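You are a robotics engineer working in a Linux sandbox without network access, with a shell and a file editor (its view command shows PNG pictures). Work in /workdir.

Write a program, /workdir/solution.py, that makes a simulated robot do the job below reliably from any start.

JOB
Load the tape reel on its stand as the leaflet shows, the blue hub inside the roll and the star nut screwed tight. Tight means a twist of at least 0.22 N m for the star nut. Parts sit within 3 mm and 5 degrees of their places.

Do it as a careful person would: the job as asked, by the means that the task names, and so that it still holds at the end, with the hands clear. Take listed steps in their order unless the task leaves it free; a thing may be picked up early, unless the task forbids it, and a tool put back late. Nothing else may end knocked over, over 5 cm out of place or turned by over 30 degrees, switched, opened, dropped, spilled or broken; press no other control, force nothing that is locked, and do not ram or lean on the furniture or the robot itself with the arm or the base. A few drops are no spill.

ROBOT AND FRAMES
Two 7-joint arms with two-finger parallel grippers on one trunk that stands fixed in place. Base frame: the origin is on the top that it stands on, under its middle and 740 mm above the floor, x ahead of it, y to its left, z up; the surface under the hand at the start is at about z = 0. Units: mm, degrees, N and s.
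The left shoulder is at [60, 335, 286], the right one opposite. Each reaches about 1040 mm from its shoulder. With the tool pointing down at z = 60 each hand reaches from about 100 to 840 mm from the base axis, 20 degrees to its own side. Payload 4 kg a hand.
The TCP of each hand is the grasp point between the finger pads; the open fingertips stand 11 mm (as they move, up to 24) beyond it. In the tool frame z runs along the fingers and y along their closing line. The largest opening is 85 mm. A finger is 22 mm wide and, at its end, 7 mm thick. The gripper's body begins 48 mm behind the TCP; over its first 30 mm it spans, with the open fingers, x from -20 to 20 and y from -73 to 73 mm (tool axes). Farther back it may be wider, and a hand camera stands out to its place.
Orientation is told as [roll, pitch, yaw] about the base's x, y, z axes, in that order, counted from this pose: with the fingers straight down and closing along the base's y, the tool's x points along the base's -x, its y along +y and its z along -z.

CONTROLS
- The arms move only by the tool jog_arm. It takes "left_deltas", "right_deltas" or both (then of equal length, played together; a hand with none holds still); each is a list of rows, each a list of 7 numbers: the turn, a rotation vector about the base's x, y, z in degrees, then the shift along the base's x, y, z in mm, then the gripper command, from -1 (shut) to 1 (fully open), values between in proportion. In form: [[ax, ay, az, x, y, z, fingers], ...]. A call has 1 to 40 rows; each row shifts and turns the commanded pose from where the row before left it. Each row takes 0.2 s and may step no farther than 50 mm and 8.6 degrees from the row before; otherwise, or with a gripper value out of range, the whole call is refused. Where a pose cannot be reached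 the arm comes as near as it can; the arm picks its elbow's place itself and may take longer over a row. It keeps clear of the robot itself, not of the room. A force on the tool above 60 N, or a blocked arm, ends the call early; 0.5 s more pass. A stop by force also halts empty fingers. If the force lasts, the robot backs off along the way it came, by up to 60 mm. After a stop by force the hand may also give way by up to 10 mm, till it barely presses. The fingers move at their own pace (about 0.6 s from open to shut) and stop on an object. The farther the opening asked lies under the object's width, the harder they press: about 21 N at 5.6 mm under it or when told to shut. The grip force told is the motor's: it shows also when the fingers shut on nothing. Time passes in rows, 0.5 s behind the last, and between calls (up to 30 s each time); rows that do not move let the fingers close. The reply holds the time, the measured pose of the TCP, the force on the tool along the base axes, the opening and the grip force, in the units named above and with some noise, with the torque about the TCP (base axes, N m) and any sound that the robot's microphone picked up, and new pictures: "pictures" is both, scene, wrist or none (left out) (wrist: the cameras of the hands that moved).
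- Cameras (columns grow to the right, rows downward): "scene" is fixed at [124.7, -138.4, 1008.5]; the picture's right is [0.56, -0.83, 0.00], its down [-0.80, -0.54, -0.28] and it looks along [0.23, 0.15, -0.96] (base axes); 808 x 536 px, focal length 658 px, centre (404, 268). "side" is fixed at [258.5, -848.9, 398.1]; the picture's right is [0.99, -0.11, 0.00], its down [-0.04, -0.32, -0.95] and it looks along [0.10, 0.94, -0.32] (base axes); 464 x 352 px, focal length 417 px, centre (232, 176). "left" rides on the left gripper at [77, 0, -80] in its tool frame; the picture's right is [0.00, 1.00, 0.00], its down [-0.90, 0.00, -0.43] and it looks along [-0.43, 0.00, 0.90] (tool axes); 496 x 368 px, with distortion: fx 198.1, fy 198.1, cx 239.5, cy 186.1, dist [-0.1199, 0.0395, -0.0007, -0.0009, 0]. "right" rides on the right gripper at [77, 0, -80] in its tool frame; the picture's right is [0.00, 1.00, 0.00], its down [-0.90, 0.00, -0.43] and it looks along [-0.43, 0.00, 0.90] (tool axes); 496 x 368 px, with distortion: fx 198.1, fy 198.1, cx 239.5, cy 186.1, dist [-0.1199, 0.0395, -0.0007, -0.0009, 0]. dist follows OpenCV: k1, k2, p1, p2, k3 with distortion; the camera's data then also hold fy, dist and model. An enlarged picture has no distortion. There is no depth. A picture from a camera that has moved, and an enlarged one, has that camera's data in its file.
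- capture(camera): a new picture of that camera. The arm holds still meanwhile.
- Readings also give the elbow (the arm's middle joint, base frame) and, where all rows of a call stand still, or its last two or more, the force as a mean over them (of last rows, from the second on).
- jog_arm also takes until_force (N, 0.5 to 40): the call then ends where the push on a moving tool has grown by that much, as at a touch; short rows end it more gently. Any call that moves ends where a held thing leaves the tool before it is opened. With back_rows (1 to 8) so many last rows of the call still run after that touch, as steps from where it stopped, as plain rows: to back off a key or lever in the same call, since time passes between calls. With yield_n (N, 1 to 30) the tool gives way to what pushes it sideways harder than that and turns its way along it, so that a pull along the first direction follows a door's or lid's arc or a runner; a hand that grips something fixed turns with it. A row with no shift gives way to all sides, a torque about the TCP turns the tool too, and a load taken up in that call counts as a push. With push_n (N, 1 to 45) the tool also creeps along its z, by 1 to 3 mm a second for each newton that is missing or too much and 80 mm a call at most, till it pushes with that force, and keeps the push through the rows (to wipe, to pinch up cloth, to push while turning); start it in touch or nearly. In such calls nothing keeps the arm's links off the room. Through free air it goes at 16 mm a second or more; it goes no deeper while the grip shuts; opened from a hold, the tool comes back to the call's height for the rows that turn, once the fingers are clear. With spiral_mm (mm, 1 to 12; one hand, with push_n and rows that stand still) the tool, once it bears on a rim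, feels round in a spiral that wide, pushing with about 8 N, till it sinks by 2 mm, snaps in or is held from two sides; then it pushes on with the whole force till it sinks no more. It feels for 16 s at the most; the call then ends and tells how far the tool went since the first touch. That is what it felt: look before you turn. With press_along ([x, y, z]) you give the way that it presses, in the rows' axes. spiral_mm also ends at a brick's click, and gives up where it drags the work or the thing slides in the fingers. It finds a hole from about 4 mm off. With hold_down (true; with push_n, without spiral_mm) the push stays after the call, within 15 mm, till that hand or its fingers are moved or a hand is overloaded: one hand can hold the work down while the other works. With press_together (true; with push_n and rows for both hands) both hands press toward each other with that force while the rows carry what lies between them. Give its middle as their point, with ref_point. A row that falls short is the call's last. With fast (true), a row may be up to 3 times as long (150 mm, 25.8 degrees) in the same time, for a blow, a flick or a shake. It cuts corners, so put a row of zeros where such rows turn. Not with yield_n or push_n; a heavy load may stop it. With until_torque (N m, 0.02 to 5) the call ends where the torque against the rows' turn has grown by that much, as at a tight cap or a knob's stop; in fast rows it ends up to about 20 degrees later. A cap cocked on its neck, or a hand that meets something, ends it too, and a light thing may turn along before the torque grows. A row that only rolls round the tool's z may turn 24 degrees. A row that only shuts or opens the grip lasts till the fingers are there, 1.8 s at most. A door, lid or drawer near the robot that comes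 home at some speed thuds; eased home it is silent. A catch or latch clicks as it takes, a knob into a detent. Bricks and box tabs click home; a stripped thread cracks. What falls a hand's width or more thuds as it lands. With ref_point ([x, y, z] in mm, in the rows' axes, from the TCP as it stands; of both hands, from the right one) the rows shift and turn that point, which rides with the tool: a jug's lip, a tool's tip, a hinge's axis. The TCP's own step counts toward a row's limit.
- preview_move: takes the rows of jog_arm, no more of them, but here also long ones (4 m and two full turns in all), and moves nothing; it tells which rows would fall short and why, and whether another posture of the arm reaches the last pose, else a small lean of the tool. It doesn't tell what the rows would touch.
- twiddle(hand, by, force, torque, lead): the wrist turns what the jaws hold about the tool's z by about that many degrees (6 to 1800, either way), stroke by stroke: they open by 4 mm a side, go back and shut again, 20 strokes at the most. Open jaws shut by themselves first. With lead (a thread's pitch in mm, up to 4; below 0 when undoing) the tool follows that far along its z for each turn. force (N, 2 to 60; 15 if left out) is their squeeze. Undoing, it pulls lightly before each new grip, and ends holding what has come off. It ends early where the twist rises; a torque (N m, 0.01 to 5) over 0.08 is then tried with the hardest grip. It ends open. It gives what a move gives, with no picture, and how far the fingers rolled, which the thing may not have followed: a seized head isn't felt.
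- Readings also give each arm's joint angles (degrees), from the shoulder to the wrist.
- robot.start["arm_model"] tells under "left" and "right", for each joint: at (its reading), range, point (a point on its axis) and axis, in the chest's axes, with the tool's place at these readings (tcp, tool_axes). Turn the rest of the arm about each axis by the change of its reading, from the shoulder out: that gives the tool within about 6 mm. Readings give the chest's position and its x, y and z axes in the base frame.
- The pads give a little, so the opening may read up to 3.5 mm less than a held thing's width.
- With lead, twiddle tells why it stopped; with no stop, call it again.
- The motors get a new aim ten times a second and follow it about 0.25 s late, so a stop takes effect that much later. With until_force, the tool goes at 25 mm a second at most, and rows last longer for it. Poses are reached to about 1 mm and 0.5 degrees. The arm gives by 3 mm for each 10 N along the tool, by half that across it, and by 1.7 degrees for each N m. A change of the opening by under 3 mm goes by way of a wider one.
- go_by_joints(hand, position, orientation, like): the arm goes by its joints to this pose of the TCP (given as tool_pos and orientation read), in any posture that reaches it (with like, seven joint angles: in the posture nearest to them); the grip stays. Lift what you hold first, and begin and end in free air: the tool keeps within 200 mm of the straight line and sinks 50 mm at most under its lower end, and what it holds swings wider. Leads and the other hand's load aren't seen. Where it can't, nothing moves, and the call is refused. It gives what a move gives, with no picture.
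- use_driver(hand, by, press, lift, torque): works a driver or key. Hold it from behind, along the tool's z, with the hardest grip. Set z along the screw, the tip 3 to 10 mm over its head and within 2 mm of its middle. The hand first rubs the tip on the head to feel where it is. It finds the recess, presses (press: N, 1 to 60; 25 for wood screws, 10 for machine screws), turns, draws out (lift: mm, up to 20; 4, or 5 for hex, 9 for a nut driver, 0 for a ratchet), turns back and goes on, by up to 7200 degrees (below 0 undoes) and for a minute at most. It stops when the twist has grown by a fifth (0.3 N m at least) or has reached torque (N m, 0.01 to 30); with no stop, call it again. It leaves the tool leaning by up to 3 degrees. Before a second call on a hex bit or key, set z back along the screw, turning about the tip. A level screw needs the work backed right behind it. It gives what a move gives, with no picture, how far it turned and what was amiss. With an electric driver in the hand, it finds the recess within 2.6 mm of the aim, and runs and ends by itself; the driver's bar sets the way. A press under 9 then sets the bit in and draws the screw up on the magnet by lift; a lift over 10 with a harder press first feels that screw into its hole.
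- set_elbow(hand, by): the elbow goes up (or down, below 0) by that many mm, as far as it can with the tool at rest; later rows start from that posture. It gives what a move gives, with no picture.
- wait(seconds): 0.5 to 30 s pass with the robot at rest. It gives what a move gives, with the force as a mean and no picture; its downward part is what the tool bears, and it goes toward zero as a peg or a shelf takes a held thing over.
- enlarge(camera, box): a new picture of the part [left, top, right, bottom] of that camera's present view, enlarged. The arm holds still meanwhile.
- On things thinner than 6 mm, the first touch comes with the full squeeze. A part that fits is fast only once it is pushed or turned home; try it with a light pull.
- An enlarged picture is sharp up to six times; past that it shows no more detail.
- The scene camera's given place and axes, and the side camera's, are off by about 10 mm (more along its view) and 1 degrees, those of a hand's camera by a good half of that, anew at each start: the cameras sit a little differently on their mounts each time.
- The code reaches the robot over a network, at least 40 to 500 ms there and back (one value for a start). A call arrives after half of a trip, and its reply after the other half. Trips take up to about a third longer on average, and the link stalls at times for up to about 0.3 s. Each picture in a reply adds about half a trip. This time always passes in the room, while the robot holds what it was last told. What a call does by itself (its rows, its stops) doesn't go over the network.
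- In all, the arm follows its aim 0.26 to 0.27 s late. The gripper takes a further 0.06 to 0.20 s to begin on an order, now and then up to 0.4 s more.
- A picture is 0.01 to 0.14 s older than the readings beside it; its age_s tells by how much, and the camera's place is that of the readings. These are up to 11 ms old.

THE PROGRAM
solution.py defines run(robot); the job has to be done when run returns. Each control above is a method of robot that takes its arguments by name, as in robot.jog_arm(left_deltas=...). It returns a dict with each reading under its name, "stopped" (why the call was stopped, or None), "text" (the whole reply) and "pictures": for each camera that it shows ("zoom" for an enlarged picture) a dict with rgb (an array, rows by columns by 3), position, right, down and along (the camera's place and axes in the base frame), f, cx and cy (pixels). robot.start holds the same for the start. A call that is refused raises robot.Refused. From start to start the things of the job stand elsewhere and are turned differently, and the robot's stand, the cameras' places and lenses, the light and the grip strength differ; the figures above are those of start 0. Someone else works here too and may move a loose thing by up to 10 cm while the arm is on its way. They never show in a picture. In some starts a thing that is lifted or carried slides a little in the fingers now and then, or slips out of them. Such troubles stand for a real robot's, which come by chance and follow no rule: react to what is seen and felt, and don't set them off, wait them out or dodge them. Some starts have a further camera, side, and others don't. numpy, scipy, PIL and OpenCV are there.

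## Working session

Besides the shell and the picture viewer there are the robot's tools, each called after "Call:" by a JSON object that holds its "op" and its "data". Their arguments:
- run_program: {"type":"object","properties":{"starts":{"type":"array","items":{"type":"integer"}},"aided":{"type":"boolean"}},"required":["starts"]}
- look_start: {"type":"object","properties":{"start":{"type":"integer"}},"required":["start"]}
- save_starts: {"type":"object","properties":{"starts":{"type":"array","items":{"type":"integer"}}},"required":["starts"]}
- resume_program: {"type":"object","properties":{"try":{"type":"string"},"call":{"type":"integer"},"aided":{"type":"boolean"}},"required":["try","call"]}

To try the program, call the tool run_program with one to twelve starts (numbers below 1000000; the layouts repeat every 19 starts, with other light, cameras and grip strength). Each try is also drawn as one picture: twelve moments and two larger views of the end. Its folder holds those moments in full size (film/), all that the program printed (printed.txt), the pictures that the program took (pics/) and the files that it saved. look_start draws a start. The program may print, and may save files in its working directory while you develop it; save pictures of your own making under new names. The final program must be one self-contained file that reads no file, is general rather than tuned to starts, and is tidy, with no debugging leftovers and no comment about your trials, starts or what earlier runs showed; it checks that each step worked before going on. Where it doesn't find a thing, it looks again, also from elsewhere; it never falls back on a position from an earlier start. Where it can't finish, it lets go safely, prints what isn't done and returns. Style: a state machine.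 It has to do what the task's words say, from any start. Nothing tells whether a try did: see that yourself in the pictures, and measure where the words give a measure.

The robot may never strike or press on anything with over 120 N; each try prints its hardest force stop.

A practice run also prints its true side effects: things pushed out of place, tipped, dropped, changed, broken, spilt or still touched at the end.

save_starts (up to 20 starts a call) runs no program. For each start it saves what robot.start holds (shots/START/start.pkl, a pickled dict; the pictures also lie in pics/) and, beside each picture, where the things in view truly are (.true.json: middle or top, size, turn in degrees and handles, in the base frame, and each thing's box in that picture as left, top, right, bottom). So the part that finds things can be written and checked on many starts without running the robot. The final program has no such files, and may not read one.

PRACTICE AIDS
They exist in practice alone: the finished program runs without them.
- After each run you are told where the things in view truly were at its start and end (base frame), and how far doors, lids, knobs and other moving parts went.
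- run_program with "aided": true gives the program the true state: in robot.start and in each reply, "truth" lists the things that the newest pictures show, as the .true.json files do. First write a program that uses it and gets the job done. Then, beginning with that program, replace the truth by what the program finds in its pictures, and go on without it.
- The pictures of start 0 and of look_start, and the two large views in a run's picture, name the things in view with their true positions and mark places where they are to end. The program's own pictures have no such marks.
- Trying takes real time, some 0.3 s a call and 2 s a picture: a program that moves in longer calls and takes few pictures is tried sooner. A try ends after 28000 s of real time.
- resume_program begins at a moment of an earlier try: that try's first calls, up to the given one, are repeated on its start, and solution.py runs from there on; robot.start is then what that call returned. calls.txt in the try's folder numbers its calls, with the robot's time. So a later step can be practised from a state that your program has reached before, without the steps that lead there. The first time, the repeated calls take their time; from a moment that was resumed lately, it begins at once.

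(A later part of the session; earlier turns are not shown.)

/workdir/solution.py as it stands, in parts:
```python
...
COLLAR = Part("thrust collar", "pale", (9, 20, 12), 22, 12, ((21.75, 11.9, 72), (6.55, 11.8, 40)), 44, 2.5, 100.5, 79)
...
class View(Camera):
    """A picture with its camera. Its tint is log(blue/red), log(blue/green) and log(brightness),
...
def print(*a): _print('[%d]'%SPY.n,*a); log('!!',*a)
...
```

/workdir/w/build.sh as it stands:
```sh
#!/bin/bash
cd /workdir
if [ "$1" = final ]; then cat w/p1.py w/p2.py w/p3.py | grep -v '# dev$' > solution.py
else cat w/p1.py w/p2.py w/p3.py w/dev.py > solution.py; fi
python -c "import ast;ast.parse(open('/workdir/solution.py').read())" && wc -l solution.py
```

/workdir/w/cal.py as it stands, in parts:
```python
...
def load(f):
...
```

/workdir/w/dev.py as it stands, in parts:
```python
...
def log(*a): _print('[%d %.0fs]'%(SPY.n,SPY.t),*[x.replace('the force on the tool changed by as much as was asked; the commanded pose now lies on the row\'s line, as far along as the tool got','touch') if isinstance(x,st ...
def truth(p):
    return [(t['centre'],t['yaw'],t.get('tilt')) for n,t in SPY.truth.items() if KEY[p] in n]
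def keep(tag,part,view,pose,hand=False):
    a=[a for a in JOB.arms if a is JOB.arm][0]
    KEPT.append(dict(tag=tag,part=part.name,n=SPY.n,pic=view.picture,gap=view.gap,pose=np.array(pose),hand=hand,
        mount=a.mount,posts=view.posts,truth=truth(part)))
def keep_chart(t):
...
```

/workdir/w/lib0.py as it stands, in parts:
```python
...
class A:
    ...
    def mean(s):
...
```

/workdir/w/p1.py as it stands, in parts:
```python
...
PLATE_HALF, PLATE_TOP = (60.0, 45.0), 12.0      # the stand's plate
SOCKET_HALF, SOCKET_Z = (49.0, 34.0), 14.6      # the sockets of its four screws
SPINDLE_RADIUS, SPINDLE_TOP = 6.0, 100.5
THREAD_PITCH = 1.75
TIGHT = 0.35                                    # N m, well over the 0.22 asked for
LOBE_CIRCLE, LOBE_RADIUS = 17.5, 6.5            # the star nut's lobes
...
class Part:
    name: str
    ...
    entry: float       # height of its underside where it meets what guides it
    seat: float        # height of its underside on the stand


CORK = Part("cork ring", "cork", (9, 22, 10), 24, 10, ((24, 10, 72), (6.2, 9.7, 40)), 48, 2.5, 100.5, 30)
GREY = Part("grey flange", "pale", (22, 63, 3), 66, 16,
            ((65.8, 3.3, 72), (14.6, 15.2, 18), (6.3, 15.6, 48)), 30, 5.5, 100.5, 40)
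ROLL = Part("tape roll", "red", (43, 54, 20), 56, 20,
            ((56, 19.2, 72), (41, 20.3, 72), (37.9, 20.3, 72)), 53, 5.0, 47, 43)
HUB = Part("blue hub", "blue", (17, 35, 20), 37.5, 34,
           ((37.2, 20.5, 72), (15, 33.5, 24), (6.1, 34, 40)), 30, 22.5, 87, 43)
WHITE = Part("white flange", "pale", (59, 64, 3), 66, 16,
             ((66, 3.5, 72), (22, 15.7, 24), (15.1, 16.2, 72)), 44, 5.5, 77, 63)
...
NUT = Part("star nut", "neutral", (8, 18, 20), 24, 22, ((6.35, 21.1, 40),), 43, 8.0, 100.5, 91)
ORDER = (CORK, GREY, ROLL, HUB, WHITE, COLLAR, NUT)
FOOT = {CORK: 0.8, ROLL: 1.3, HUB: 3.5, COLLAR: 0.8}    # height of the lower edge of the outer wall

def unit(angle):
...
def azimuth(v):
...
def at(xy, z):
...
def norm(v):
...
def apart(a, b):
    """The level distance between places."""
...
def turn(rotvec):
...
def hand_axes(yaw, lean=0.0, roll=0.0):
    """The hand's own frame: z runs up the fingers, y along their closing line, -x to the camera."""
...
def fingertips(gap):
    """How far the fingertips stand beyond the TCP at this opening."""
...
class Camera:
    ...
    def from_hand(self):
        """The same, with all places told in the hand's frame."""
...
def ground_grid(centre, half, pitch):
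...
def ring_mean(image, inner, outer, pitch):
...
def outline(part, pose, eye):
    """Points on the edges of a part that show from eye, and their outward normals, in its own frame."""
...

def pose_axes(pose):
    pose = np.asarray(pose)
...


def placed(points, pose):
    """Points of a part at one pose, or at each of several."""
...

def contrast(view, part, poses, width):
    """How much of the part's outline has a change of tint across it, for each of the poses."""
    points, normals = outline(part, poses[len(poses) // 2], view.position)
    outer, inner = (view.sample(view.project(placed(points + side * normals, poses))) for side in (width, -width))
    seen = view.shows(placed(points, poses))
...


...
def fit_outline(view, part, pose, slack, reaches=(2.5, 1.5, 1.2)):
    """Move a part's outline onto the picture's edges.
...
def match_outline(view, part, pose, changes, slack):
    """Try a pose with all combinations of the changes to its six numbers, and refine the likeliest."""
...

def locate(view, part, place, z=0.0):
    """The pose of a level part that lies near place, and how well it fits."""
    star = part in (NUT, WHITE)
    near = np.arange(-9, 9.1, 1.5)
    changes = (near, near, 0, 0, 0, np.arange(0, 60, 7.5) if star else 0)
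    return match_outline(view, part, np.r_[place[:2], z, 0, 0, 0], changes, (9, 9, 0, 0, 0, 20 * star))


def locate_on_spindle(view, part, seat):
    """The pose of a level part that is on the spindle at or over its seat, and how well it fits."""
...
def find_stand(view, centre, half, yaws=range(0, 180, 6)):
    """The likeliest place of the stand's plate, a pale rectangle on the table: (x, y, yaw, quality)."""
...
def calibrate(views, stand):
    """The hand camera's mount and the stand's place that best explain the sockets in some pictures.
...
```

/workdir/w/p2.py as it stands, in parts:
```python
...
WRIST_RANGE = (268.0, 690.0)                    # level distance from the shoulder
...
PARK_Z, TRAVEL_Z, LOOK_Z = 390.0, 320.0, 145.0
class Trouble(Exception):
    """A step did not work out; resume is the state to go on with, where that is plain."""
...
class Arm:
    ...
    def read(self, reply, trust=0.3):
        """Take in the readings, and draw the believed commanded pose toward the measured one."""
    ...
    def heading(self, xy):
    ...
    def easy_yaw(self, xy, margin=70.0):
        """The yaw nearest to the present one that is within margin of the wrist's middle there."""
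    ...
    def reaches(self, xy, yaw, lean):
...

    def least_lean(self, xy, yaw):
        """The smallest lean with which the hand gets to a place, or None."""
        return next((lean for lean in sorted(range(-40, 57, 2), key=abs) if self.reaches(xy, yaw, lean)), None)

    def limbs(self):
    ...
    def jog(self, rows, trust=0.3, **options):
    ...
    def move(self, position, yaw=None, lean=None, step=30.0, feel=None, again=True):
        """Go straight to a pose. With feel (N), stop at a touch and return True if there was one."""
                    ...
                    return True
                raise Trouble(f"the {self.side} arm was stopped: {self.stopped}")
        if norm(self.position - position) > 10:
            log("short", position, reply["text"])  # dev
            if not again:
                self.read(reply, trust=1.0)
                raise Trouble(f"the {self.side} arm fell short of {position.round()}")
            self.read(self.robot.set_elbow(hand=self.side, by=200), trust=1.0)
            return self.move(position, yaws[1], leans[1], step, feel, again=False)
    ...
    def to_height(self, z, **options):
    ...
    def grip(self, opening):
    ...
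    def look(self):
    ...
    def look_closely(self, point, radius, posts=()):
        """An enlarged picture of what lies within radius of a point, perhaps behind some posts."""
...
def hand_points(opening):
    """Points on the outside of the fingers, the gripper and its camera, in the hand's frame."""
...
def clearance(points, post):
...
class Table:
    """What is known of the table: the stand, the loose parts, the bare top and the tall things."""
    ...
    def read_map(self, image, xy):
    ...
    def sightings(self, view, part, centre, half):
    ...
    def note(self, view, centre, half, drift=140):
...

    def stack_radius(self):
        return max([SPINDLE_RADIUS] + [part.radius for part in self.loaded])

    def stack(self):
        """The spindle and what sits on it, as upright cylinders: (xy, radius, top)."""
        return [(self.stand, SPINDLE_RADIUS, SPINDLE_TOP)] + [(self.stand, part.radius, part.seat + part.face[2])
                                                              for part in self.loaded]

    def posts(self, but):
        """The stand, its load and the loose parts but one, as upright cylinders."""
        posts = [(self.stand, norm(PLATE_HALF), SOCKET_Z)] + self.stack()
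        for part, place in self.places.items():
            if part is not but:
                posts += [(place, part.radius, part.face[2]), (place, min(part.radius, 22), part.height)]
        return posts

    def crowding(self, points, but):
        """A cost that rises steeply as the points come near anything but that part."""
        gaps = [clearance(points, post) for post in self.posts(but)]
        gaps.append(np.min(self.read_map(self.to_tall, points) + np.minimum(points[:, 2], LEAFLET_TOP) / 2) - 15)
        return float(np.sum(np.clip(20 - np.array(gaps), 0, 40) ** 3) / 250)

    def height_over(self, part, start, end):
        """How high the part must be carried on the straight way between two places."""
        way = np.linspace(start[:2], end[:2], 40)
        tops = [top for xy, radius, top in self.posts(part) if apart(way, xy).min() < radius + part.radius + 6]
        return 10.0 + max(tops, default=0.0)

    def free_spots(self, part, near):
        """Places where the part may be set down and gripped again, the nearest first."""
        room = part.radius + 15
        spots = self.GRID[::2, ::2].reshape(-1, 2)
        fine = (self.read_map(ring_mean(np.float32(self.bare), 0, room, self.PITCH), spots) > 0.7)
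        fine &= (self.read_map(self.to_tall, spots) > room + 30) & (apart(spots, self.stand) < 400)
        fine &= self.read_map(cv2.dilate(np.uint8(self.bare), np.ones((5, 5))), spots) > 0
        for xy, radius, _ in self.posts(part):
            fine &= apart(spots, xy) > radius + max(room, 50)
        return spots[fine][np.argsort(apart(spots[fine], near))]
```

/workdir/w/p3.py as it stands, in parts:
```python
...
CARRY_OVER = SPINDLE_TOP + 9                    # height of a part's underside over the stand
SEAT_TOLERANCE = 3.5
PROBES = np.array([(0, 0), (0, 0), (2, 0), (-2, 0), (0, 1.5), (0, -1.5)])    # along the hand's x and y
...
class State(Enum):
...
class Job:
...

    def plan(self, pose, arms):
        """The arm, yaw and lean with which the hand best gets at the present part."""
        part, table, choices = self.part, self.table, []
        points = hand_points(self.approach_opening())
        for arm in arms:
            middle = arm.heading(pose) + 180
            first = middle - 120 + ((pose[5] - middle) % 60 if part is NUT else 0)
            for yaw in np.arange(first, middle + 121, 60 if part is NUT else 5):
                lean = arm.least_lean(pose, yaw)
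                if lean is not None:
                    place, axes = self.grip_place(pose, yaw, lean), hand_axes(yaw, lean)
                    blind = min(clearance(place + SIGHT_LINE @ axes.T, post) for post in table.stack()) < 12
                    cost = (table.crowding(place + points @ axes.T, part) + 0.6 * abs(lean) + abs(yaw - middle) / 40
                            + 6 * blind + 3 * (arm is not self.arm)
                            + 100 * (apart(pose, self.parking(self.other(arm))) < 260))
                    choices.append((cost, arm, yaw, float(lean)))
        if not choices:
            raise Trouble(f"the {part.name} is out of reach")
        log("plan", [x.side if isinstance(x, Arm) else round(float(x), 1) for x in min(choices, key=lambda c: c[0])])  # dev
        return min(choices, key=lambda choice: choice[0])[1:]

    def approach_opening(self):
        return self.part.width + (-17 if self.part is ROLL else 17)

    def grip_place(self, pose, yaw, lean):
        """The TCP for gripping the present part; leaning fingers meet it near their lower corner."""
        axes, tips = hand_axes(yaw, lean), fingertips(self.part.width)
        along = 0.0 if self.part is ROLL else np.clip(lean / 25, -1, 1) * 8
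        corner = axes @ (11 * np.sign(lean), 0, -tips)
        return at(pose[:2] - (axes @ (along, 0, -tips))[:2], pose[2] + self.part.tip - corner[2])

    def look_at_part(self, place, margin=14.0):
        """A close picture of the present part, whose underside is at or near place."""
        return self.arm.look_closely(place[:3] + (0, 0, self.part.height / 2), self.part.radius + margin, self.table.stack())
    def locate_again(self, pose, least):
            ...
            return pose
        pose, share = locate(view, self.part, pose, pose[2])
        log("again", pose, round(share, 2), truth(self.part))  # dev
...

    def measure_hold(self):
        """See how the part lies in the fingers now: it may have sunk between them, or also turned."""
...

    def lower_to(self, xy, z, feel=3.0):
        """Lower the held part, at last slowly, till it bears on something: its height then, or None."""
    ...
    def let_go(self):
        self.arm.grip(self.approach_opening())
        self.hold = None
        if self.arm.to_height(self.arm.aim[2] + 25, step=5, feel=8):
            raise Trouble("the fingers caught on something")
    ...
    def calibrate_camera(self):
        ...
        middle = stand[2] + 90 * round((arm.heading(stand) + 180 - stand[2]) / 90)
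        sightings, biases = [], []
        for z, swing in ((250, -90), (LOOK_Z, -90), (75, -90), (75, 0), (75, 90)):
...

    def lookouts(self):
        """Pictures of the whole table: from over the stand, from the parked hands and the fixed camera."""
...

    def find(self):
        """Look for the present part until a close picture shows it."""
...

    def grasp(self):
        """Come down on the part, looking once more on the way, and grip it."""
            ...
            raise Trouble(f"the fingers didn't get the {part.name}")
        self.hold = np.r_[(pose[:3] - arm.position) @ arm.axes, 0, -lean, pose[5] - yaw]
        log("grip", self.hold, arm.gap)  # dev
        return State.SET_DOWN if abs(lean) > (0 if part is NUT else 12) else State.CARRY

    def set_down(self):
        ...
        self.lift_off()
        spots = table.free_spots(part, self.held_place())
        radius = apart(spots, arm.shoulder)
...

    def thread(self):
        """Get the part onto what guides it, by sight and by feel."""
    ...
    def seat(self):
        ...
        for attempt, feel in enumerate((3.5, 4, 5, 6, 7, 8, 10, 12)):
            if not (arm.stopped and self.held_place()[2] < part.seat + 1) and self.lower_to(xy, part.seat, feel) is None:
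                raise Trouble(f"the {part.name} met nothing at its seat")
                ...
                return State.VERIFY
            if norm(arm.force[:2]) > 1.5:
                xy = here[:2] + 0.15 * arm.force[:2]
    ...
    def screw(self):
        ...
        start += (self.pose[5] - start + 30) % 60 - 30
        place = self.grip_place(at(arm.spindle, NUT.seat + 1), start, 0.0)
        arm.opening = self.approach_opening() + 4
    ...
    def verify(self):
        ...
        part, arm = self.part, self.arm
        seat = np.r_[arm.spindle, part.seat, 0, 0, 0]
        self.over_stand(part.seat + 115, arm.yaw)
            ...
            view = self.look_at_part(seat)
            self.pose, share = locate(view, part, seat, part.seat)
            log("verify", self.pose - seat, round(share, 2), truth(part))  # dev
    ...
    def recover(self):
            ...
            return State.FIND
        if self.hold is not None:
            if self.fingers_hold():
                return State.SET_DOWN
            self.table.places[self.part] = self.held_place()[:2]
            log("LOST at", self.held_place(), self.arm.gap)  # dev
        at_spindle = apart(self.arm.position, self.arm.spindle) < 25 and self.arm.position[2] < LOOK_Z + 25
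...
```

View /workdir/w/t.png

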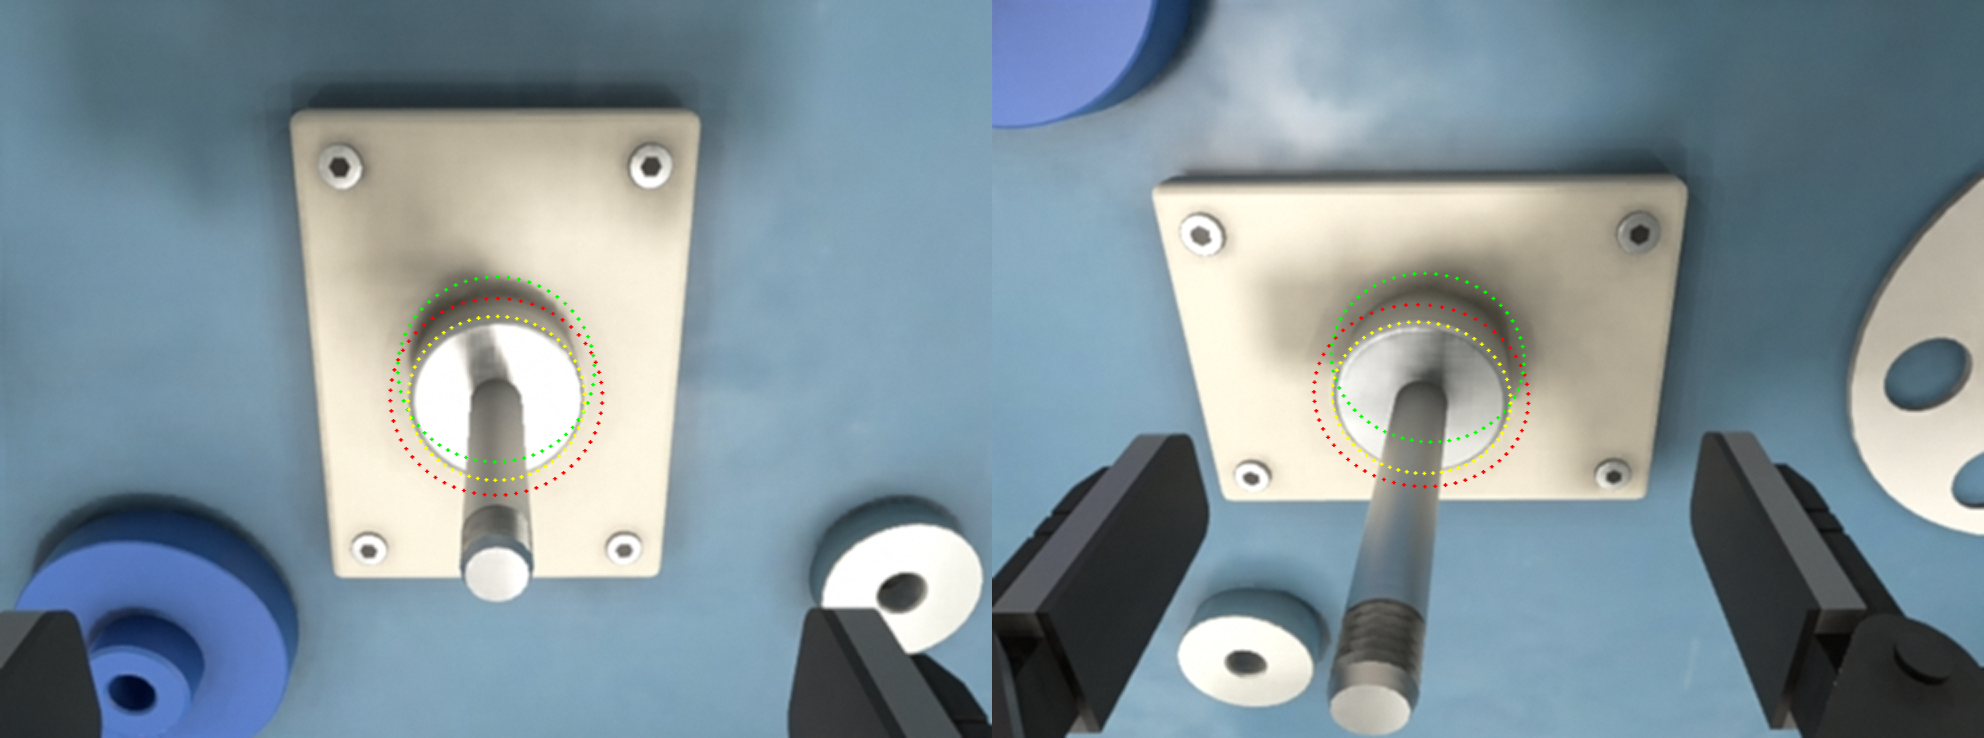

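```bash
cd /workdir && cp w/p1.py w/p1_b.py && cp w/p2.py w/p2_b.py && cp w/p3.py w/p3_b.py && python - <<'E'
def sub(p,a,b,n=1):
    assert p.count(a)>=1,a
    assert n!=1 or p.count(a)==1,(p.count(a),a)
    return p.replace(a,b)
p=open('w/p1.py').read()
p=sub(p,'SPINDLE_RADIUS, SPINDLE_TOP = 6.0, 100.5\n','SPINDLE_RADIUS, SPINDLE_TOP = 6.0, 100.5\nSHOULDER_RADIUS, SHOULDER_TOP = 20.0, 30.0\n')
p=sub(p,'''    seat: float        # height of its underside on the stand

''','''    seat: float        # height of its underside on the stand

    @property
    def bore(self):
        return min(rim[0] for rim in self.rims)

    def posts(self, xy, z):
        """Its face and its boss as upright cylinders: (xy, radius, top)."""
        return [(xy, self.radius, z + self.face[2]), (xy, self.width / 2, z + self.height)]

''')
p=sub(p,'''def locate(view, part, place, z=0.0):
    """The pose of a level part that lies near place, and how well it fits."""
    star = part in (NUT, WHITE)
    near = np.arange(-9, 9.1, 1.5)
    changes = (near, near, 0, 0, 0, np.arange(0, 60, 7.5) if star else 0)
    return match_outline(view, part, np.r_[place[:2], z, 0, 0, 0], changes, (9, 9, 0, 0, 0, 20 * star))
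''','''def locate(view, part, guess):
    """The pose of a part that lies near a guess, and how well it fits; a level guess keeps its height."""
    star, askew = part in (NUT, WHITE), is_tilted(guess)
    near = np.arange(-9, 9.1, 1.5)
    changes = (near, near, 0, 0, 0, np.arange(0, 60, 7.5) if star else 0)
    return match_outline(view, part, guess, changes, (9, 9, 4 * askew, 6 * askew, 6 * askew, 20 * star))


def likeliest(view, part, poses, count):
    """Of many poses, a few unlike ones at which the picture has the part's colour and outline."""
    ring = at(np.mean(part.face[:2]) * unit(np.arange(0, 360, 20)), part.face[2])
    colours = view.colours(placed(ring, poses))
    poses = poses[colours[part.colour].sum(1) > 0.4 * np.maximum(colours["any"].sum(1), 9)]
    if part in (NUT, WHITE):
        poses = np.vstack([poses + (0, 0, 0, 0, 0, yaw) for yaw in range(0, 60, 15)])
    score = np.zeros(len(poses))
    tiles = np.floor(poses[:, :2] / 30) @ (1, 1000)
    for tile in np.unique(tiles):
        score[tiles == tile] = contrast(view, part, poses[tiles == tile], 2.2)
    fits = []
    while len(fits) < 4 * count and score.any():
        best = poses[score.argmax()]
        fits.append(locate(view, part, best))
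        score[np.linalg.norm((poses - best)[:, :5] / (7, 7, 7, 12, 12), axis=1) < 1] = 0
    return [pose for pose, share in sorted(fits, key=lambda fit: -fit[1])[:count] if share > 0.5]
''')
p=sub(p,'''def pose_axes(pose):''','''def level_pose(xy, z=0.0):
    return np.r_[xy[:2], z, 0.0, 0.0, 0.0]


def is_tilted(pose):
    return bool(np.any(pose[3:5]))


def slopes(pose, yaw):
    """How far a part's axis leans as a hand at that yaw would, and how far it leans along the closing line."""
    x, y, z = hand_axes(yaw).T @ pose_axes(pose)[:, 2]
    return float(np.degrees(np.arctan2(x, z))), float(np.degrees(np.arcsin(y)))


def pose_axes(pose):''')
open('w/p1.py','w').write(p)

p=open('w/p2.py').read()
p=sub(p,'''    def least_lean(self, xy, yaw):
        """The smallest lean with which the hand gets to a place, or None."""
        return next((lean for lean in sorted(range(-40, 57, 2), key=abs) if self.reaches(xy, yaw, lean)), None)
''','''    def best_lean(self, xy, yaw, wanted):
        """The lean nearest to the wanted one with which the hand gets to a place, or None."""
        leans = sorted(range(-40, 57, 2), key=lambda lean: abs(lean - wanted))
        return next((float(lean) for lean in leans if self.reaches(xy, yaw, lean)), None)
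''')
p=sub(p,'''                raise Trouble(f"the {self.side} arm was stopped: {self.stopped}")
''','''                raise Trouble(f"the {self.side} arm was stopped: {self.stopped}")
        if not feel and norm(self.force) > 15:
            log("pressing", self.position, self.force)  # dev
            back = origin - self.aim
            self.jog([[0, 0, 0, *back * min(1, 25 / max(norm(back), 1))]], trust=1.0)
            raise Trouble(f"the {self.side} hand met something")
''')
i=p.index('    def stack(self):'); j=p.index('    def crowding(')
p=p[:i]+'''    def stack(self):
        """The spindle and what sits on it, as upright cylinders: (xy, radius, top)."""
        return ([(self.stand, SPINDLE_RADIUS, SPINDLE_TOP), (self.stand, SHOULDER_RADIUS, SHOULDER_TOP)]
                + [post for part in self.loaded for post in part.posts(self.stand, part.seat)])

    def loose(self, but):
        return [post for part, place in self.places.items() if part is not but for post in part.posts(place, 0)]

    def posts(self, but):
        """The stand, its load and the loose parts but one, as upright cylinders."""
        return [(self.stand, norm(PLATE_HALF), SOCKET_Z)] + self.stack() + self.loose(but)

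    def resting_poses(self, part, centre, half):
        """The ways in which the part can come to rest on the table and the other things near a place."""
        pitch = 4.0
        offsets = ground_grid((0, 0), part.radius, pitch)
        grid = ground_grid(centre, half + offsets.max(), pitch)
        plate = np.all(np.abs((grid - self.stand[:2]) @ unit([self.stand[2], self.stand[2] + 90]).T) < PLATE_HALF, -1)
        ground = np.max([plate * PLATE_TOP] + [(apart(grid, xy) < radius) * top
                                               for xy, radius, top in self.stack() + self.loose(part)], 0)
        windows = np.lib.stride_tricks.sliding_window_view(ground, offsets.shape[:2])
        places = grid[len(offsets) // 2:, len(offsets) // 2:][:len(windows), :len(windows)]
        poses = []
        for tilt in [(0, 0)] + [a * unit(b) for a in range(8, 57, 8) for b in np.arange(0, 360, 360 / (4 + a // 2))]:
            axis = turn((*tilt, 0))[:, 2]
            rise = -offsets @ axis[:2] / axis[2]
            radius = np.linalg.norm(at(offsets, rise), axis=-1)
            under = (radius <= part.radius) & (radius > part.bore + 1)
            z = (windows[..., under] - rise[under]).max(-1)
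            poses.append(np.dstack([at(places, z), np.broadcast_to((*tilt, 0), (*z.shape, 3))]))
        poses = np.array(poses)
        return poses[poses[..., 2] < poses[..., 2].min(0) + 5]

'''+p[j:]
i=p.index('    def height_over(')
p=p[:i]+'''    def height_over(self, part, start, end, hand):
        """How high the part must be carried on a straight way; hand is the hand's points, told from the part."""
        way = np.linspace(start[:2], end[:2], 40)
        tops = [0.0]
        for xy, radius, top in self.posts(part):
            if apart(way, xy).min() < radius + part.radius + 6:
                tops.append(top)
            tops.extend(top - hand[apart(way[:, None] + hand[:, :2], xy).min(0) < radius + 8, 2])
        return 10.0 + max(tops)

    def way_costs(self, part, start, ends):
        """The lengths of the straight ways to some places; a stretch over other things counts many times."""
        way = np.linspace(np.broadcast_to(start[:2], ends.shape), ends, 24)
        over = np.any([apart(way, xy) < radius + part.radius for xy, radius, _ in self.posts(part)], 0)
        return apart(ends, start) * (1 + 6 * over.mean(0))

    def free_spots(self, part, room):
        """Places on the bare top where the part has that much room all round."""
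        spots = self.GRID[::2, ::2].reshape(-1, 2)
        fine = self.read_map(ring_mean(np.float32(self.bare), 0, part.radius + 15, self.PITCH), spots) > 0.7
        fine &= (self.read_map(self.to_tall, spots) > part.radius + 45) & (apart(spots, self.stand) < 400)
        fine &= self.read_map(cv2.dilate(np.uint8(self.bare), np.ones((5, 5))), spots) > 0
        for xy, radius, _ in self.posts(part):
            fine &= apart(spots, xy) > radius + part.radius + room
        return spots[fine]
'''
open('w/p2.py','w').write(p)

p=open('w/p3.py').read()
i=p.index('    def plan(self'); j=p.index('    def approach_opening')
p=p[:i]+'''    def plan(self, pose, arms):
        """The arm, yaw and lean with which the hand best gets at the present part."""
        part, table, choices = self.part, self.table, []
        points = hand_points(self.approach_opening())
        for arm in arms:
            middle = arm.heading(pose) + 180
            first = middle - 120 + ((pose[5] - middle) % 60 if part is NUT else 0)
            for yaw in np.arange(first, middle + 121, 60 if part is NUT else 5):
                along, across = slopes(pose, yaw)
                lean = arm.best_lean(pose, yaw, along)
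                if lean is not None:
                    place, axes = self.grip_place(pose, yaw, lean), hand_axes(yaw, lean)
                    blind = min(clearance(place + SIGHT_LINE @ axes.T, post) for post in table.stack()) < 12
                    cost = (table.crowding(place + points @ axes.T, part) + 0.6 * abs(lean - along) + across ** 2 / 2
                            + abs(yaw - middle) / 40 + 6 * blind + 3 * (arm is not self.arm)
                            + 100 * (not self.clear_of_other_hand(arm, pose)))
                    choices.append((cost, arm, yaw, lean))
        if not choices:
            raise Trouble(f"the {part.name} is out of reach")
        log("plan", [x.side if isinstance(x, Arm) else round(float(x), 1) for x in min(choices, key=lambda c: c[0])])  # dev
        return min(choices, key=lambda choice: choice[0])[1:]

    def clear_of_other_hand(self, arm, places):
        return apart(places, self.parking(self.other(arm))) > 265

'''+p[j:]
i=p.index('    def grip_place(self'); j=p.index('    def look_at_part')
p=p[:i]+'''    def grip_place(self, pose, yaw, lean):
        """The TCP for gripping the present part; fingers that lean against it meet it near their lower corner."""
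        lean -= slopes(pose, yaw)[0]
        axes, tips = hand_axes(yaw, lean), fingertips(self.part.width)
        along = 0.0 if self.part is ROLL else np.clip(lean / 25, -1, 1) * 8
        corner = axes @ (11 * np.sign(lean), 0, -tips)
        return pose[:3] + turn((*pose[3:5], 0)) @ at(-axes @ (along, 0, -tips), self.part.tip - corner[2])

'''+p[j:]
p=sub(p,'locate(view, self.part, pose, pose[2])','locate(view, self.part, pose)')
i=p.index('    def measure_hold('); j=p.index('    def lower_to(')
p=p[:i]+'''    def hand_from_part(self):
        """Points of the hand, with the fingers opened again, told from the held part when that is level."""
        opening = max(self.approach_opening(), self.part.width)
        return (hand_points(opening) - self.hold[:3]) @ hand_axes(self.arm.yaw, -self.hold[4]).T

    def measure_hold(self, guided=False):
        """See how the part lies in the fingers now: it may have slid, or also turned unless it is guided."""
        part, view = self.part, self.look_at_part(self.held_place(), 16).from_hand()
        slides = np.arange(-14, 11, 1.0)
        hold, share = match_outline(view, part, self.hold, (0, 0, slides, 0, 0, 0), (0, 1, 5, 0, 0, 0))
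        log("hold sunk", hold - self.hold, round(share, 2), truth(part), self.held_place())  # dev
        if not guided:
            changes = (np.arange(-14, 15, 2), 0, slides[::3], 0, np.arange(-30, 31, 6), 0)
            turned = match_outline(view, part, self.hold, changes, (8, 1, 6, 1, 15, 5 * (part in (NUT, WHITE))))
            log("   turned", turned[0] - self.hold, round(turned[1], 2))  # dev
            if turned[1] > share + 0.15:
                hold, share = turned
        keep("hold", part, view, hold, True)  # dev
        if share > 0.55:
            self.hold = hold
        elif not guided:
            raise Trouble(f"the {part.name} isn't seen in the fingers")

    def lift_off(self):
        """Take the held part gently from the stand, if it is on, at or partly under what is there."""
        part, arm, here = self.part, self.arm, self.held_place()
        overlap = self.table.stack_radius() + part.radius + 8 - apart(here, arm.spindle)
        if overlap <= 0 or here[2] > CARRY_OVER - 2:
            return
        if GREY in self.table.loaded and here[2] + part.radius * np.sin(np.radians(abs(arm.lean + self.hold[4]))) < 25:
            arm.to_height(arm.aim[2] + 4, step=2, feel=5)
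            arm.move(arm.aim + at(overlap * unit(azimuth(here[:2] - arm.spindle)), 0), step=5, feel=5)
        elif arm.to_height(arm.aim[2] + CARRY_OVER - here[2], step=4, feel=15) and self.fingers_hold():
            self.let_go()
            raise Trouble(f"the {part.name} sticks on the stand", State.VERIFY)

    def carry_low(self, xy):
        """Take the held part to a place, no higher than the things on the way ask for."""
        here = self.held_place()
        z = max(self.table.height_over(self.part, here, xy, self.hand_from_part()), here[2])
        if abs(self.arm.lean + self.hold[4]) > 2:
            self.arm.to_height(self.arm.aim[2] + z - here[2])
        self.bring(here, z)
        self.bring(xy, z)

    def spots_in_reach(self, room):
        arm, spots = self.arm, self.table.free_spots(self.part, room)
        return spots[arm.reaches(spots, arm.yaw, -self.hold[4]) & self.clear_of_other_hand(arm, spots)]

'''+p[j:]
i=p.index('        sightings, biases = [], []'); j=p.index('    def lookouts(')
p=p[:i]+'''        views, biases = [], []
        for z, swing in ((250, -90), (LOOK_Z, -90), (75, -90), (75, 0), (75, 90)):
            arm.move(at(stand, z), middle + swing, 0.0)
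            views.append(arm.look_closely(at(stand, SOCKET_Z), 85 if views else 125))
            biases.append(views[-1].tcp - arm.position)
            if len(views) == 1:
                stand = find_stand(views[0], stand, 60, stand[2] + np.arange(-6, 7, 3))
                if stand[3] < 0.6:
                    self.table.stand = self.arm = None
                    raise Trouble(f"the {arm.side} camera doesn't see the stand")
        arm.move(at(stand, LOOK_Z + 30), middle + 45)
        mount, fitted, misfit = calibrate(views, stand)
        log("calibrated", arm.side, mount, fitted, round(misfit, 2), np.mean(biases, 0), np.std(biases, 0))  # dev
        if misfit > 0.4:
            raise Trouble(f"the {arm.side} camera doesn't make out the stand's screws")
        bias = np.mean(biases, 0)
        arm.mount, arm.spindle, self.table.stand = mount, fitted[:2], fitted
        arm.bias, arm.aim, arm.position = arm.bias + bias, arm.aim + bias, arm.position + bias

'''+p[j:]
i=p.index('    def find(self):'); j=p.index('    def grasp(self):')
p=p[:i]+'''    def guesses(self, lead):
        """Go over a lead, and tell poses that the present part may have there: flat on the table first."""
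        part, table = self.part, self.table
        for _ in range(2):
            arm, yaw, lean = self.plan(level_pose(lead), self.arms)
            self.use(arm)
            arm.move(at(lead, LOOK_Z + 45 * (apart(lead, table.stand) < 110)), yaw, lean)
            view = arm.look()
            view.posts = table.stack()
            table.note(view, lead, 190)
            places = [xy for score, xy in table.sightings(view, part, lead, 150) if score > 1.0]
            if not places or apart(places[0], lead) < 35:
                break
            lead = places[0]
        yield from map(level_pose, places[:2])
        view = arm.look_closely(at(lead, 20), part.radius + 80, table.stack())
        keep("wide", part, view, level_pose(lead), table=table)  # dev
        yield from likeliest(view, part, table.resting_poses(part, lead, 84), 3)

    def find(self):
        """Look for the present part until a close picture shows it."""
        part = self.part
        for lead in self.leads():
            for guess in self.guesses(lead):
                view = self.look_at_part(guess, 0.15 * part.radius + 14)
                self.pose, share = locate(view, part, guess)
                log("found", self.pose, round(share, 2), truth(part))  # dev
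                keep("find", part, view, self.pose)  # dev
                if share > 0.72 and not self.table.is_taken(part, self.pose):
                    self.table.places[part] = self.pose[:2]
                    return State.GRASP
        self.setbacks += 3
        raise Trouble(f"the {part.name} isn't seen anywhere")

'''+p[j:]
p=sub(p,'''        self.hold = np.r_[(pose[:3] - arm.position) @ arm.axes, 0, -lean, pose[5] - yaw]
        log("grip", self.hold, arm.gap)  # dev
        return State.SET_DOWN if abs(lean) > (0 if part is NUT else 12) else State.CARRY
''','''        self.hold = np.r_[(pose[:3] - arm.position) @ arm.axes, 0, slopes(pose, yaw)[0] - lean, pose[5] - yaw]
        log("grip", self.hold, arm.gap)  # dev
        return State.SET_DOWN if is_tilted(pose) or abs(lean) > (0 if part is NUT else 12) else State.CARRY
''')
i=p.index('        spots = table.free_spots(part, self.held_place())'); j=p.index('    def thread(self)')
p=p[:i]+'''        spots, hand = self.spots_in_reach(max(15, 50 - part.radius)), self.hand_from_part()
        spots = spots[np.abs(apart(spots, arm.shoulder) - np.mean(WRIST_RANGE)) < np.ptp(WRIST_RANGE) / 2 - 20]
        spots = spots[np.argsort(table.way_costs(part, self.held_place(), spots))]
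        spot = next((spot for spot in spots if table.crowding(at(spot, 0) + hand, part) < 5), None)
        if spot is None:
            raise Trouble(f"there is no free spot for the {part.name}")
        log("spot", spot)  # dev
        self.carry_low(spot)
        height = self.lower_to(spot, 0)
        log("set down at", height)  # dev
        if height is not None and height > 8:
            self.measure_hold()
            if self.held_place()[2] > 8:
                table.bare[apart(table.GRID, spot) < part.radius + 15] = False
                raise Trouble(f"the {part.name} met something on its way down")
        self.let_go()
        return State.FIND

    def carry(self):
        """Take the part toward the stand, round the other parts if it can, and bring it over the spindle."""
        part, arm, table = self.part, self.arm, self.table
        self.lift_off()
        here = self.held_place()
        if here[2] < SOCKET_Z:
            spots = np.vstack([here[:2], self.spots_in_reach(8)])
            spot = spots[np.argmin(table.way_costs(part, here, spots) + 1.5 * table.way_costs(part, arm.spindle, spots))]
            log("via", spot, here)  # dev
            if apart(spot, here) > 20:
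                self.carry_low(spot)
        self.bring(self.held_place(), CARRY_OVER)
        self.bring(arm.spindle, CARRY_OVER, self.first_stroke_yaw() if part is NUT else arm.easy_yaw(arm.spindle, 90))
        return State.THREAD

'''+p[j:]
i=p.index('            if not (arm.stopped and self.held_place()[2] < part.seat + 1)'); j=p.index('            if norm(arm.force[:2]) > 1.5:')
p=p[:i]+'''            bears = (arm.stopped and self.held_place()[2] < part.seat + 1) or self.lower_to(xy, part.seat, feel)
            log("bears at", bears, self.held_place() - at(arm.spindle, 0), arm.force, arm.torque)  # dev
            if not bears or (attempt % 2 and self.held_place()[2] > part.seat + SEAT_TOLERANCE):
                self.measure_hold(guided=True)
            here = self.held_place()
            if bears and here[2] < part.seat + SEAT_TOLERANCE:
                self.let_go()
                return State.VERIFY
            if not bears:
                continue
'''+p[j:]
p=sub(p,'SEAT_TOLERANCE = 3.5','SEAT_TOLERANCE = 5.0')
p=sub(p,'''        self.arm.grip(self.approach_opening())
        self.hold = None
''','''        if self.hold is not None:
            self.table.places[self.part] = self.held_place()[:2]
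        self.hold = None
        self.arm.grip(self.approach_opening())
''')
p=sub(p,'''            self.table.places[self.part] = self.held_place()[:2]
            log("LOST''','''            log("LOST''')
p=sub(p,'self.grip_place(at(arm.spindle, NUT.seat + 1), start, 0.0)','self.grip_place(level_pose(arm.spindle, NUT.seat + 1), start, 0.0)')
p=sub(p,'seat = np.r_[arm.spindle, part.seat, 0, 0, 0]','seat = level_pose(arm.spindle, part.seat)')
p=sub(p,'locate(view, part, seat, part.seat)','locate(view, part, seat)')
open('w/p3.py','w').write(p)

p=open('w/p2.py').read()
p=sub(p,'''    def stack_radius(self):''','''    def is_taken(self, part, pose):
        """Whether another part is known to lie at that pose, so that a fit there has mistaken it."""
        others = [at(self.stand, other.seat) for other in self.loaded]
        others += [at(place, 0) for other, place in self.places.items() if other is not part]
        return any(norm(pose[:3] - other) < 10 for other in others)

    def stack_radius(self):''')
p=sub(p,'return max([SPINDLE_RADIUS] + [part.radius for part in self.loaded])','return max(radius for _, radius, _ in self.stack())')
open('w/p2.py','w').write(p)

p=open('w/dev.py').read()
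p=sub(p,'def keep(tag,part,view,pose,hand=False):','def keep(tag,part,view,pose,hand=False,table=None):')
p=sub(p,"posts=view.posts,truth=truth(part)))","posts=view.posts,truth=truth(part),table=table and (table.stand,[q.name for q in table.loaded],{q.name:x for q,x in table.places.items()})))")
open('w/dev.py','w').write(p)
E
cat > w/x_drop.py <<'E'

# experiment: open the fingers once for each part, over the stand or over another part
RNG=np.random.default_rng(int(abs(sum(__import__('builtins').map(float,[0])))+__import__('time').time()*1e3%1e6))
DROPPED=set(); PARTS=ORDER
_carry=Job.carry
def carry(s):
    part,arm,t=s.part,s.arm,s.table
    if part in DROPPED or part not in PARTS: return _carry(s)
    DROPPED.add(part); s.lift_off()
    here=s.held_place()
    others=[(o,x) for o,x in t.places.items() if o is not part and arm.reaches(x,arm.yaw,-s.hold[4]) and apart(x,here)<330 and s.clear_of_other_hand(arm,x)]
    if others and RNG.random()<.35:
        o,x=others[RNG.integers(len(others))]
        xy=x+unit(azimuth(here[:2]-x)+RNG.uniform(-40,40))*(o.radius+part.radius)*RNG.uniform(.3,.95)
        s.carry_low(xy); log('DROP on',o.name,xy-x,s.held_place())
    else:
        d=RNG.uniform(.55,1.0)*(75+part.radius)
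        xy=arm.spindle+d*unit(azimuth(here[:2]-arm.spindle)+RNG.uniform(-30,30))
        s.bring(here,CARRY_OVER); s.bring(xy,CARRY_OVER); log('DROP at',round(d),xy)
    arm.grip(s.approach_opening()); s.robot.wait(seconds=1)
    arm.look(); log('LANDED',truth(part))
    raise Trouble('dropped on purpose')
Job.carry=carry
_find=Job.find
def find(s):
    try: return _find(s)
    except Trouble:
        s.setbacks=99; raise
Job.find=find
E
w/build.sh && cat w/x_drop.py >> solution.py
```

```text
1449 solution.py
```

```bash
cd /workdir && python - <<'E'
p=open('w/p2.py').read()
a='''        others = [at(self.stand, other.seat) for other in self.loaded]
        others += [at(place, 0) for other, place in self.places.items() if other is not part]
        return any(norm(pose[:3] - other) < 10 for other in others)
'''
b='''        others = {other: at(place, 0) for other, place in self.places.items() if other is not part}
        others.update({other: at(self.stand, other.seat) for other in self.loaded})
        return any(norm(pose[:3] - place) < 10 for other, place in others.items() if other.colour == part.colour)
'''
assert a in p
p=p.replace(a,b).replace('"""Whether another part is known to lie at that pose, so that a fit there has mistaken it."""','"""Whether a part of like colour is known to lie at that pose, so that a fit there has mistaken it."""')
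open('w/p2.py','w').write(p)
E
cat > w/t1.py <<'E'
exec(open('/workdir/w/cal.py').read().split("if __name__")[0]); exec(open('/workdir/w/p2.py').read())
import time
K=[q for q in pickle.load(open('/workdir/runs/020_start17/kept.pkl','rb')) if q['tag']=='find' and q['n'] in (225,231,255)]
t=Table(); t.stand=np.array([459.72,-18.98,-0.34]); t.loaded=list(ORDER[:4]); t.places={COLLAR:np.array([604,-129.]),NUT:np.array([695,50.])}
for q in K:
    v=View(q['pic'],q['mount'],q['gap']); v.posts=t.stack()
    t0=time.time(); P=t.resting_poses(WHITE,np.array([588,-99.]),84); t1=time.time()
    L=likeliest(v,WHITE,P,3); print(len(P),t1-t0,time.time()-t1)
    for g in L: 
        p,s=locate(v,WHITE,g); print(g,p,s,placed(np.array([[0,0,8.]]),p))
E
python w/t1.py; w/build.sh && cat w/x_drop.py >> solution.py
```

```text
8769 1.1633474826812744 23.324435234069824
[586.84 -78.1    7.85  -6.67  -1.63  41.77] [586.84 -78.1    7.85  -6.68  -1.63  41.77] 0.9782608695652174 [[586.61 -77.17  15.79]]
[586.84 -78.1    7.85  -6.67  -1.65  41.77] [586.84 -78.1    7.85  -6.68  -1.63  41.77] 0.9818840579710145 [[586.61 -77.17  15.79]]
[586.84 -78.1    7.85  -6.68  -1.64  41.77] [586.84 -78.1    7.85  -6.68  -1.63  41.77] 0.9782608695652174 [[586.61 -77.17  15.79]]
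8769 0.8524918556213379 25.26728892326355
[586.58 -78.2    7.91  -6.69  -1.63  41.77] [586.58 -78.2    7.92  -6.69  -1.65  41.77] 0.967391304347826 [[586.35 -77.27  15.87]]
[586.58 -78.2    7.93  -6.69  -1.63  41.77] [586.58 -78.2    7.92  -6.69  -1.65  41.77] 0.967391304347826 [[586.35 -77.27  15.87]]
[586.58 -78.2    7.93  -6.69  -1.65  41.77] [586.58 -78.2    7.92  -6.69  -1.65  41.77] 0.967391304347826 [[586.35 -77.27  15.87]]
8769 0.8054280281066895 30.94039511680603
[586.69 -78.     7.71  -6.52  -1.78  43.  ] [586.69 -78.     7.71  -6.52  -1.77  43.  ] 0.9565217391304348 [[586.44 -77.1   15.65]]
[586.7  -78.01   7.73  -6.52  -1.8  103.01] [586.69 -78.     7.71  -6.51  -1.77 103.  ] 0.9565217391304348 [[586.44 -77.1   15.65]]
[586.69 -78.     7.71  -6.51  -1.78  43.  ] [586.69 -78.     7.71  -6.52  -1.77  43.  ] 0.9565217391304348 [[586.44 -77.09  15.65]]
1449 solution.py
```

```bash
cd /workdir && python - <<'E'
def sub(p,a,b):
    assert p.count(a)==1,(p.count(a),a)
    return p.replace(a,b)
p=open('w/p1.py').read()
p=sub(p,'''def contrast(view, part, poses, width):
    """How much of the part's outline has a change of tint across it, for each of the poses."""
    points, normals = outline(part, poses[len(poses) // 2], view.position)
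''','''def contrast(view, part, poses, width, stride=1):
    """How much of the part's outline has a change of tint across it, for each of the poses."""
    points, normals = (rows[::stride] for rows in outline(part, poses[len(poses) // 2], view.position))
''')
i=p.index('def locate(view'); j=p.index('def locate_on_spindle')
p=p[:i]+'''def leeway(part, guess):
    """The slack for refining a guess; a level one stays level and keeps its height."""
    return 9, 9, *np.multiply((4, 6, 6), is_tilted(guess)), 20 * (part in STARS)


def locate(view, part, guess):
    """The pose of a part that lies near a guess, and how well it fits."""
    near = np.arange(-9, 9.1, 1.5)
    changes = (near, near, 0, 0, 0, np.arange(0, 60, 7.5) if part in STARS else 0)
    return match_outline(view, part, guess, changes, leeway(part, guess))


def likeliest(view, part, poses):
    """Of many poses, a few unlike ones at which the picture has the part's colour and outline, best first."""
    ring = at(np.mean(part.face[:2]) * unit(np.arange(0, 360, 20)), part.face[2])
    colours = view.colours(placed(ring, poses))
    poses = poses[colours[part.colour].sum(1) > 0.4 * np.maximum(colours["any"].sum(1), 9)]
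    if part in STARS:
        poses = np.vstack([poses + (0, 0, 0, 0, 0, yaw) for yaw in range(0, 60, 15)])
    score = np.zeros(len(poses))
    tiles = np.floor(poses[:, :2] / 30) @ (1, 1000)
    for tile in np.unique(tiles):
        score[tiles == tile] = contrast(view, part, poses[tiles == tile], 2.2, 3)
    fits = []
    while len(fits) < 25 and score.any():
        best = poses[score.argmax()]
        fits.append(fit_outline(view, part, best, leeway(part, best), (4.0, 2.5, 1.5, 1.2)))
        score[np.linalg.norm((poses - best)[:, :5] / (6, 6, 6, 10, 10), axis=1) < 1] = 0
    chosen = []
    for pose, share in sorted(fits, key=lambda fit: is_tilted(fit[0]) * 0.08 - fit[1]):
        if share > 0.5 and all(norm((pose - other)[:5]) > 6 for other in chosen):
            chosen.append(pose)
    return chosen[:3]


'''+p[j:]
p=sub(p,'''    star = part in (NUT, WHITE)
    changes = (0, 0, np.arange(0, SPINDLE_TOP + 2 - part.seat, 1.5), 0, 0, np.arange(0, 60, 7.5) if star else 0)
    return match_outline(view, part, seat, changes, (0.3, 0.3, 5, 0, 0, 20 * star))''','''    heights = np.arange(0, SPINDLE_TOP + 2 - part.seat, 1.5)
    changes = (0, 0, heights, 0, 0, np.arange(0, 60, 7.5) if part in STARS else 0)
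    return match_outline(view, part, seat, changes, (0.3, 0.3, 5, 0, 0, 20 * (part in STARS)))''')
p=sub(p,'FOOT = {','STARS = (WHITE, NUT)                                    # these look alike only every 60 degrees\nFOOT = {')
open('w/p1.py','w').write(p)
p=open('w/p3.py').read()
p=sub(p,'part, table.resting_poses(part, lead, 84), 3)','part, table.resting_poses(part, lead, 84))')
p=sub(p,'5 * (part in (NUT, WHITE))','5 * (part in STARS)')
open('w/p3.py','w').write(p)
E
sed -i 's/likeliest(v,WHITE,P,3)/likeliest(v,WHITE,P)/' w/t1.py; python w/t1.py; w/build.sh && cat w/x_drop.py >> solution.py
```

```text
8769 1.0615801811218262 6.5019848346710205
[586.84 -78.1    7.85  -6.69  -1.63  41.77] [586.84 -78.1    7.85  -6.68  -1.64  41.77] 0.9782608695652174 [[586.61 -77.17  15.79]]
[586.08 -75.54  12.     0.     0.    41.65] [586.08 -75.52  12.     0.     0.    41.88] 0.5253623188405797 [[586.08 -75.52  20.  ]]
8769 1.0044615268707275 7.954264163970947
[586.58 -78.2    7.92  -6.7   -1.64  41.77] [586.58 -78.2    7.92  -6.69  -1.65  41.77] 0.967391304347826 [[586.35 -77.27  15.86]]
[585.92 -75.32  12.     0.     0.    41.24] [585.91 -75.31  12.     0.     0.    40.87] 0.5217391304347826 [[585.91 -75.31  20.  ]]
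8769 0.833258867263794 8.446879386901855
[586.69 -78.01   7.72  -6.52  -1.77  43.  ] [586.69 -78.     7.7   -6.52  -1.77  43.  ] 0.9565217391304348 [[586.44 -77.09  15.65]]
1458 solution.py
```

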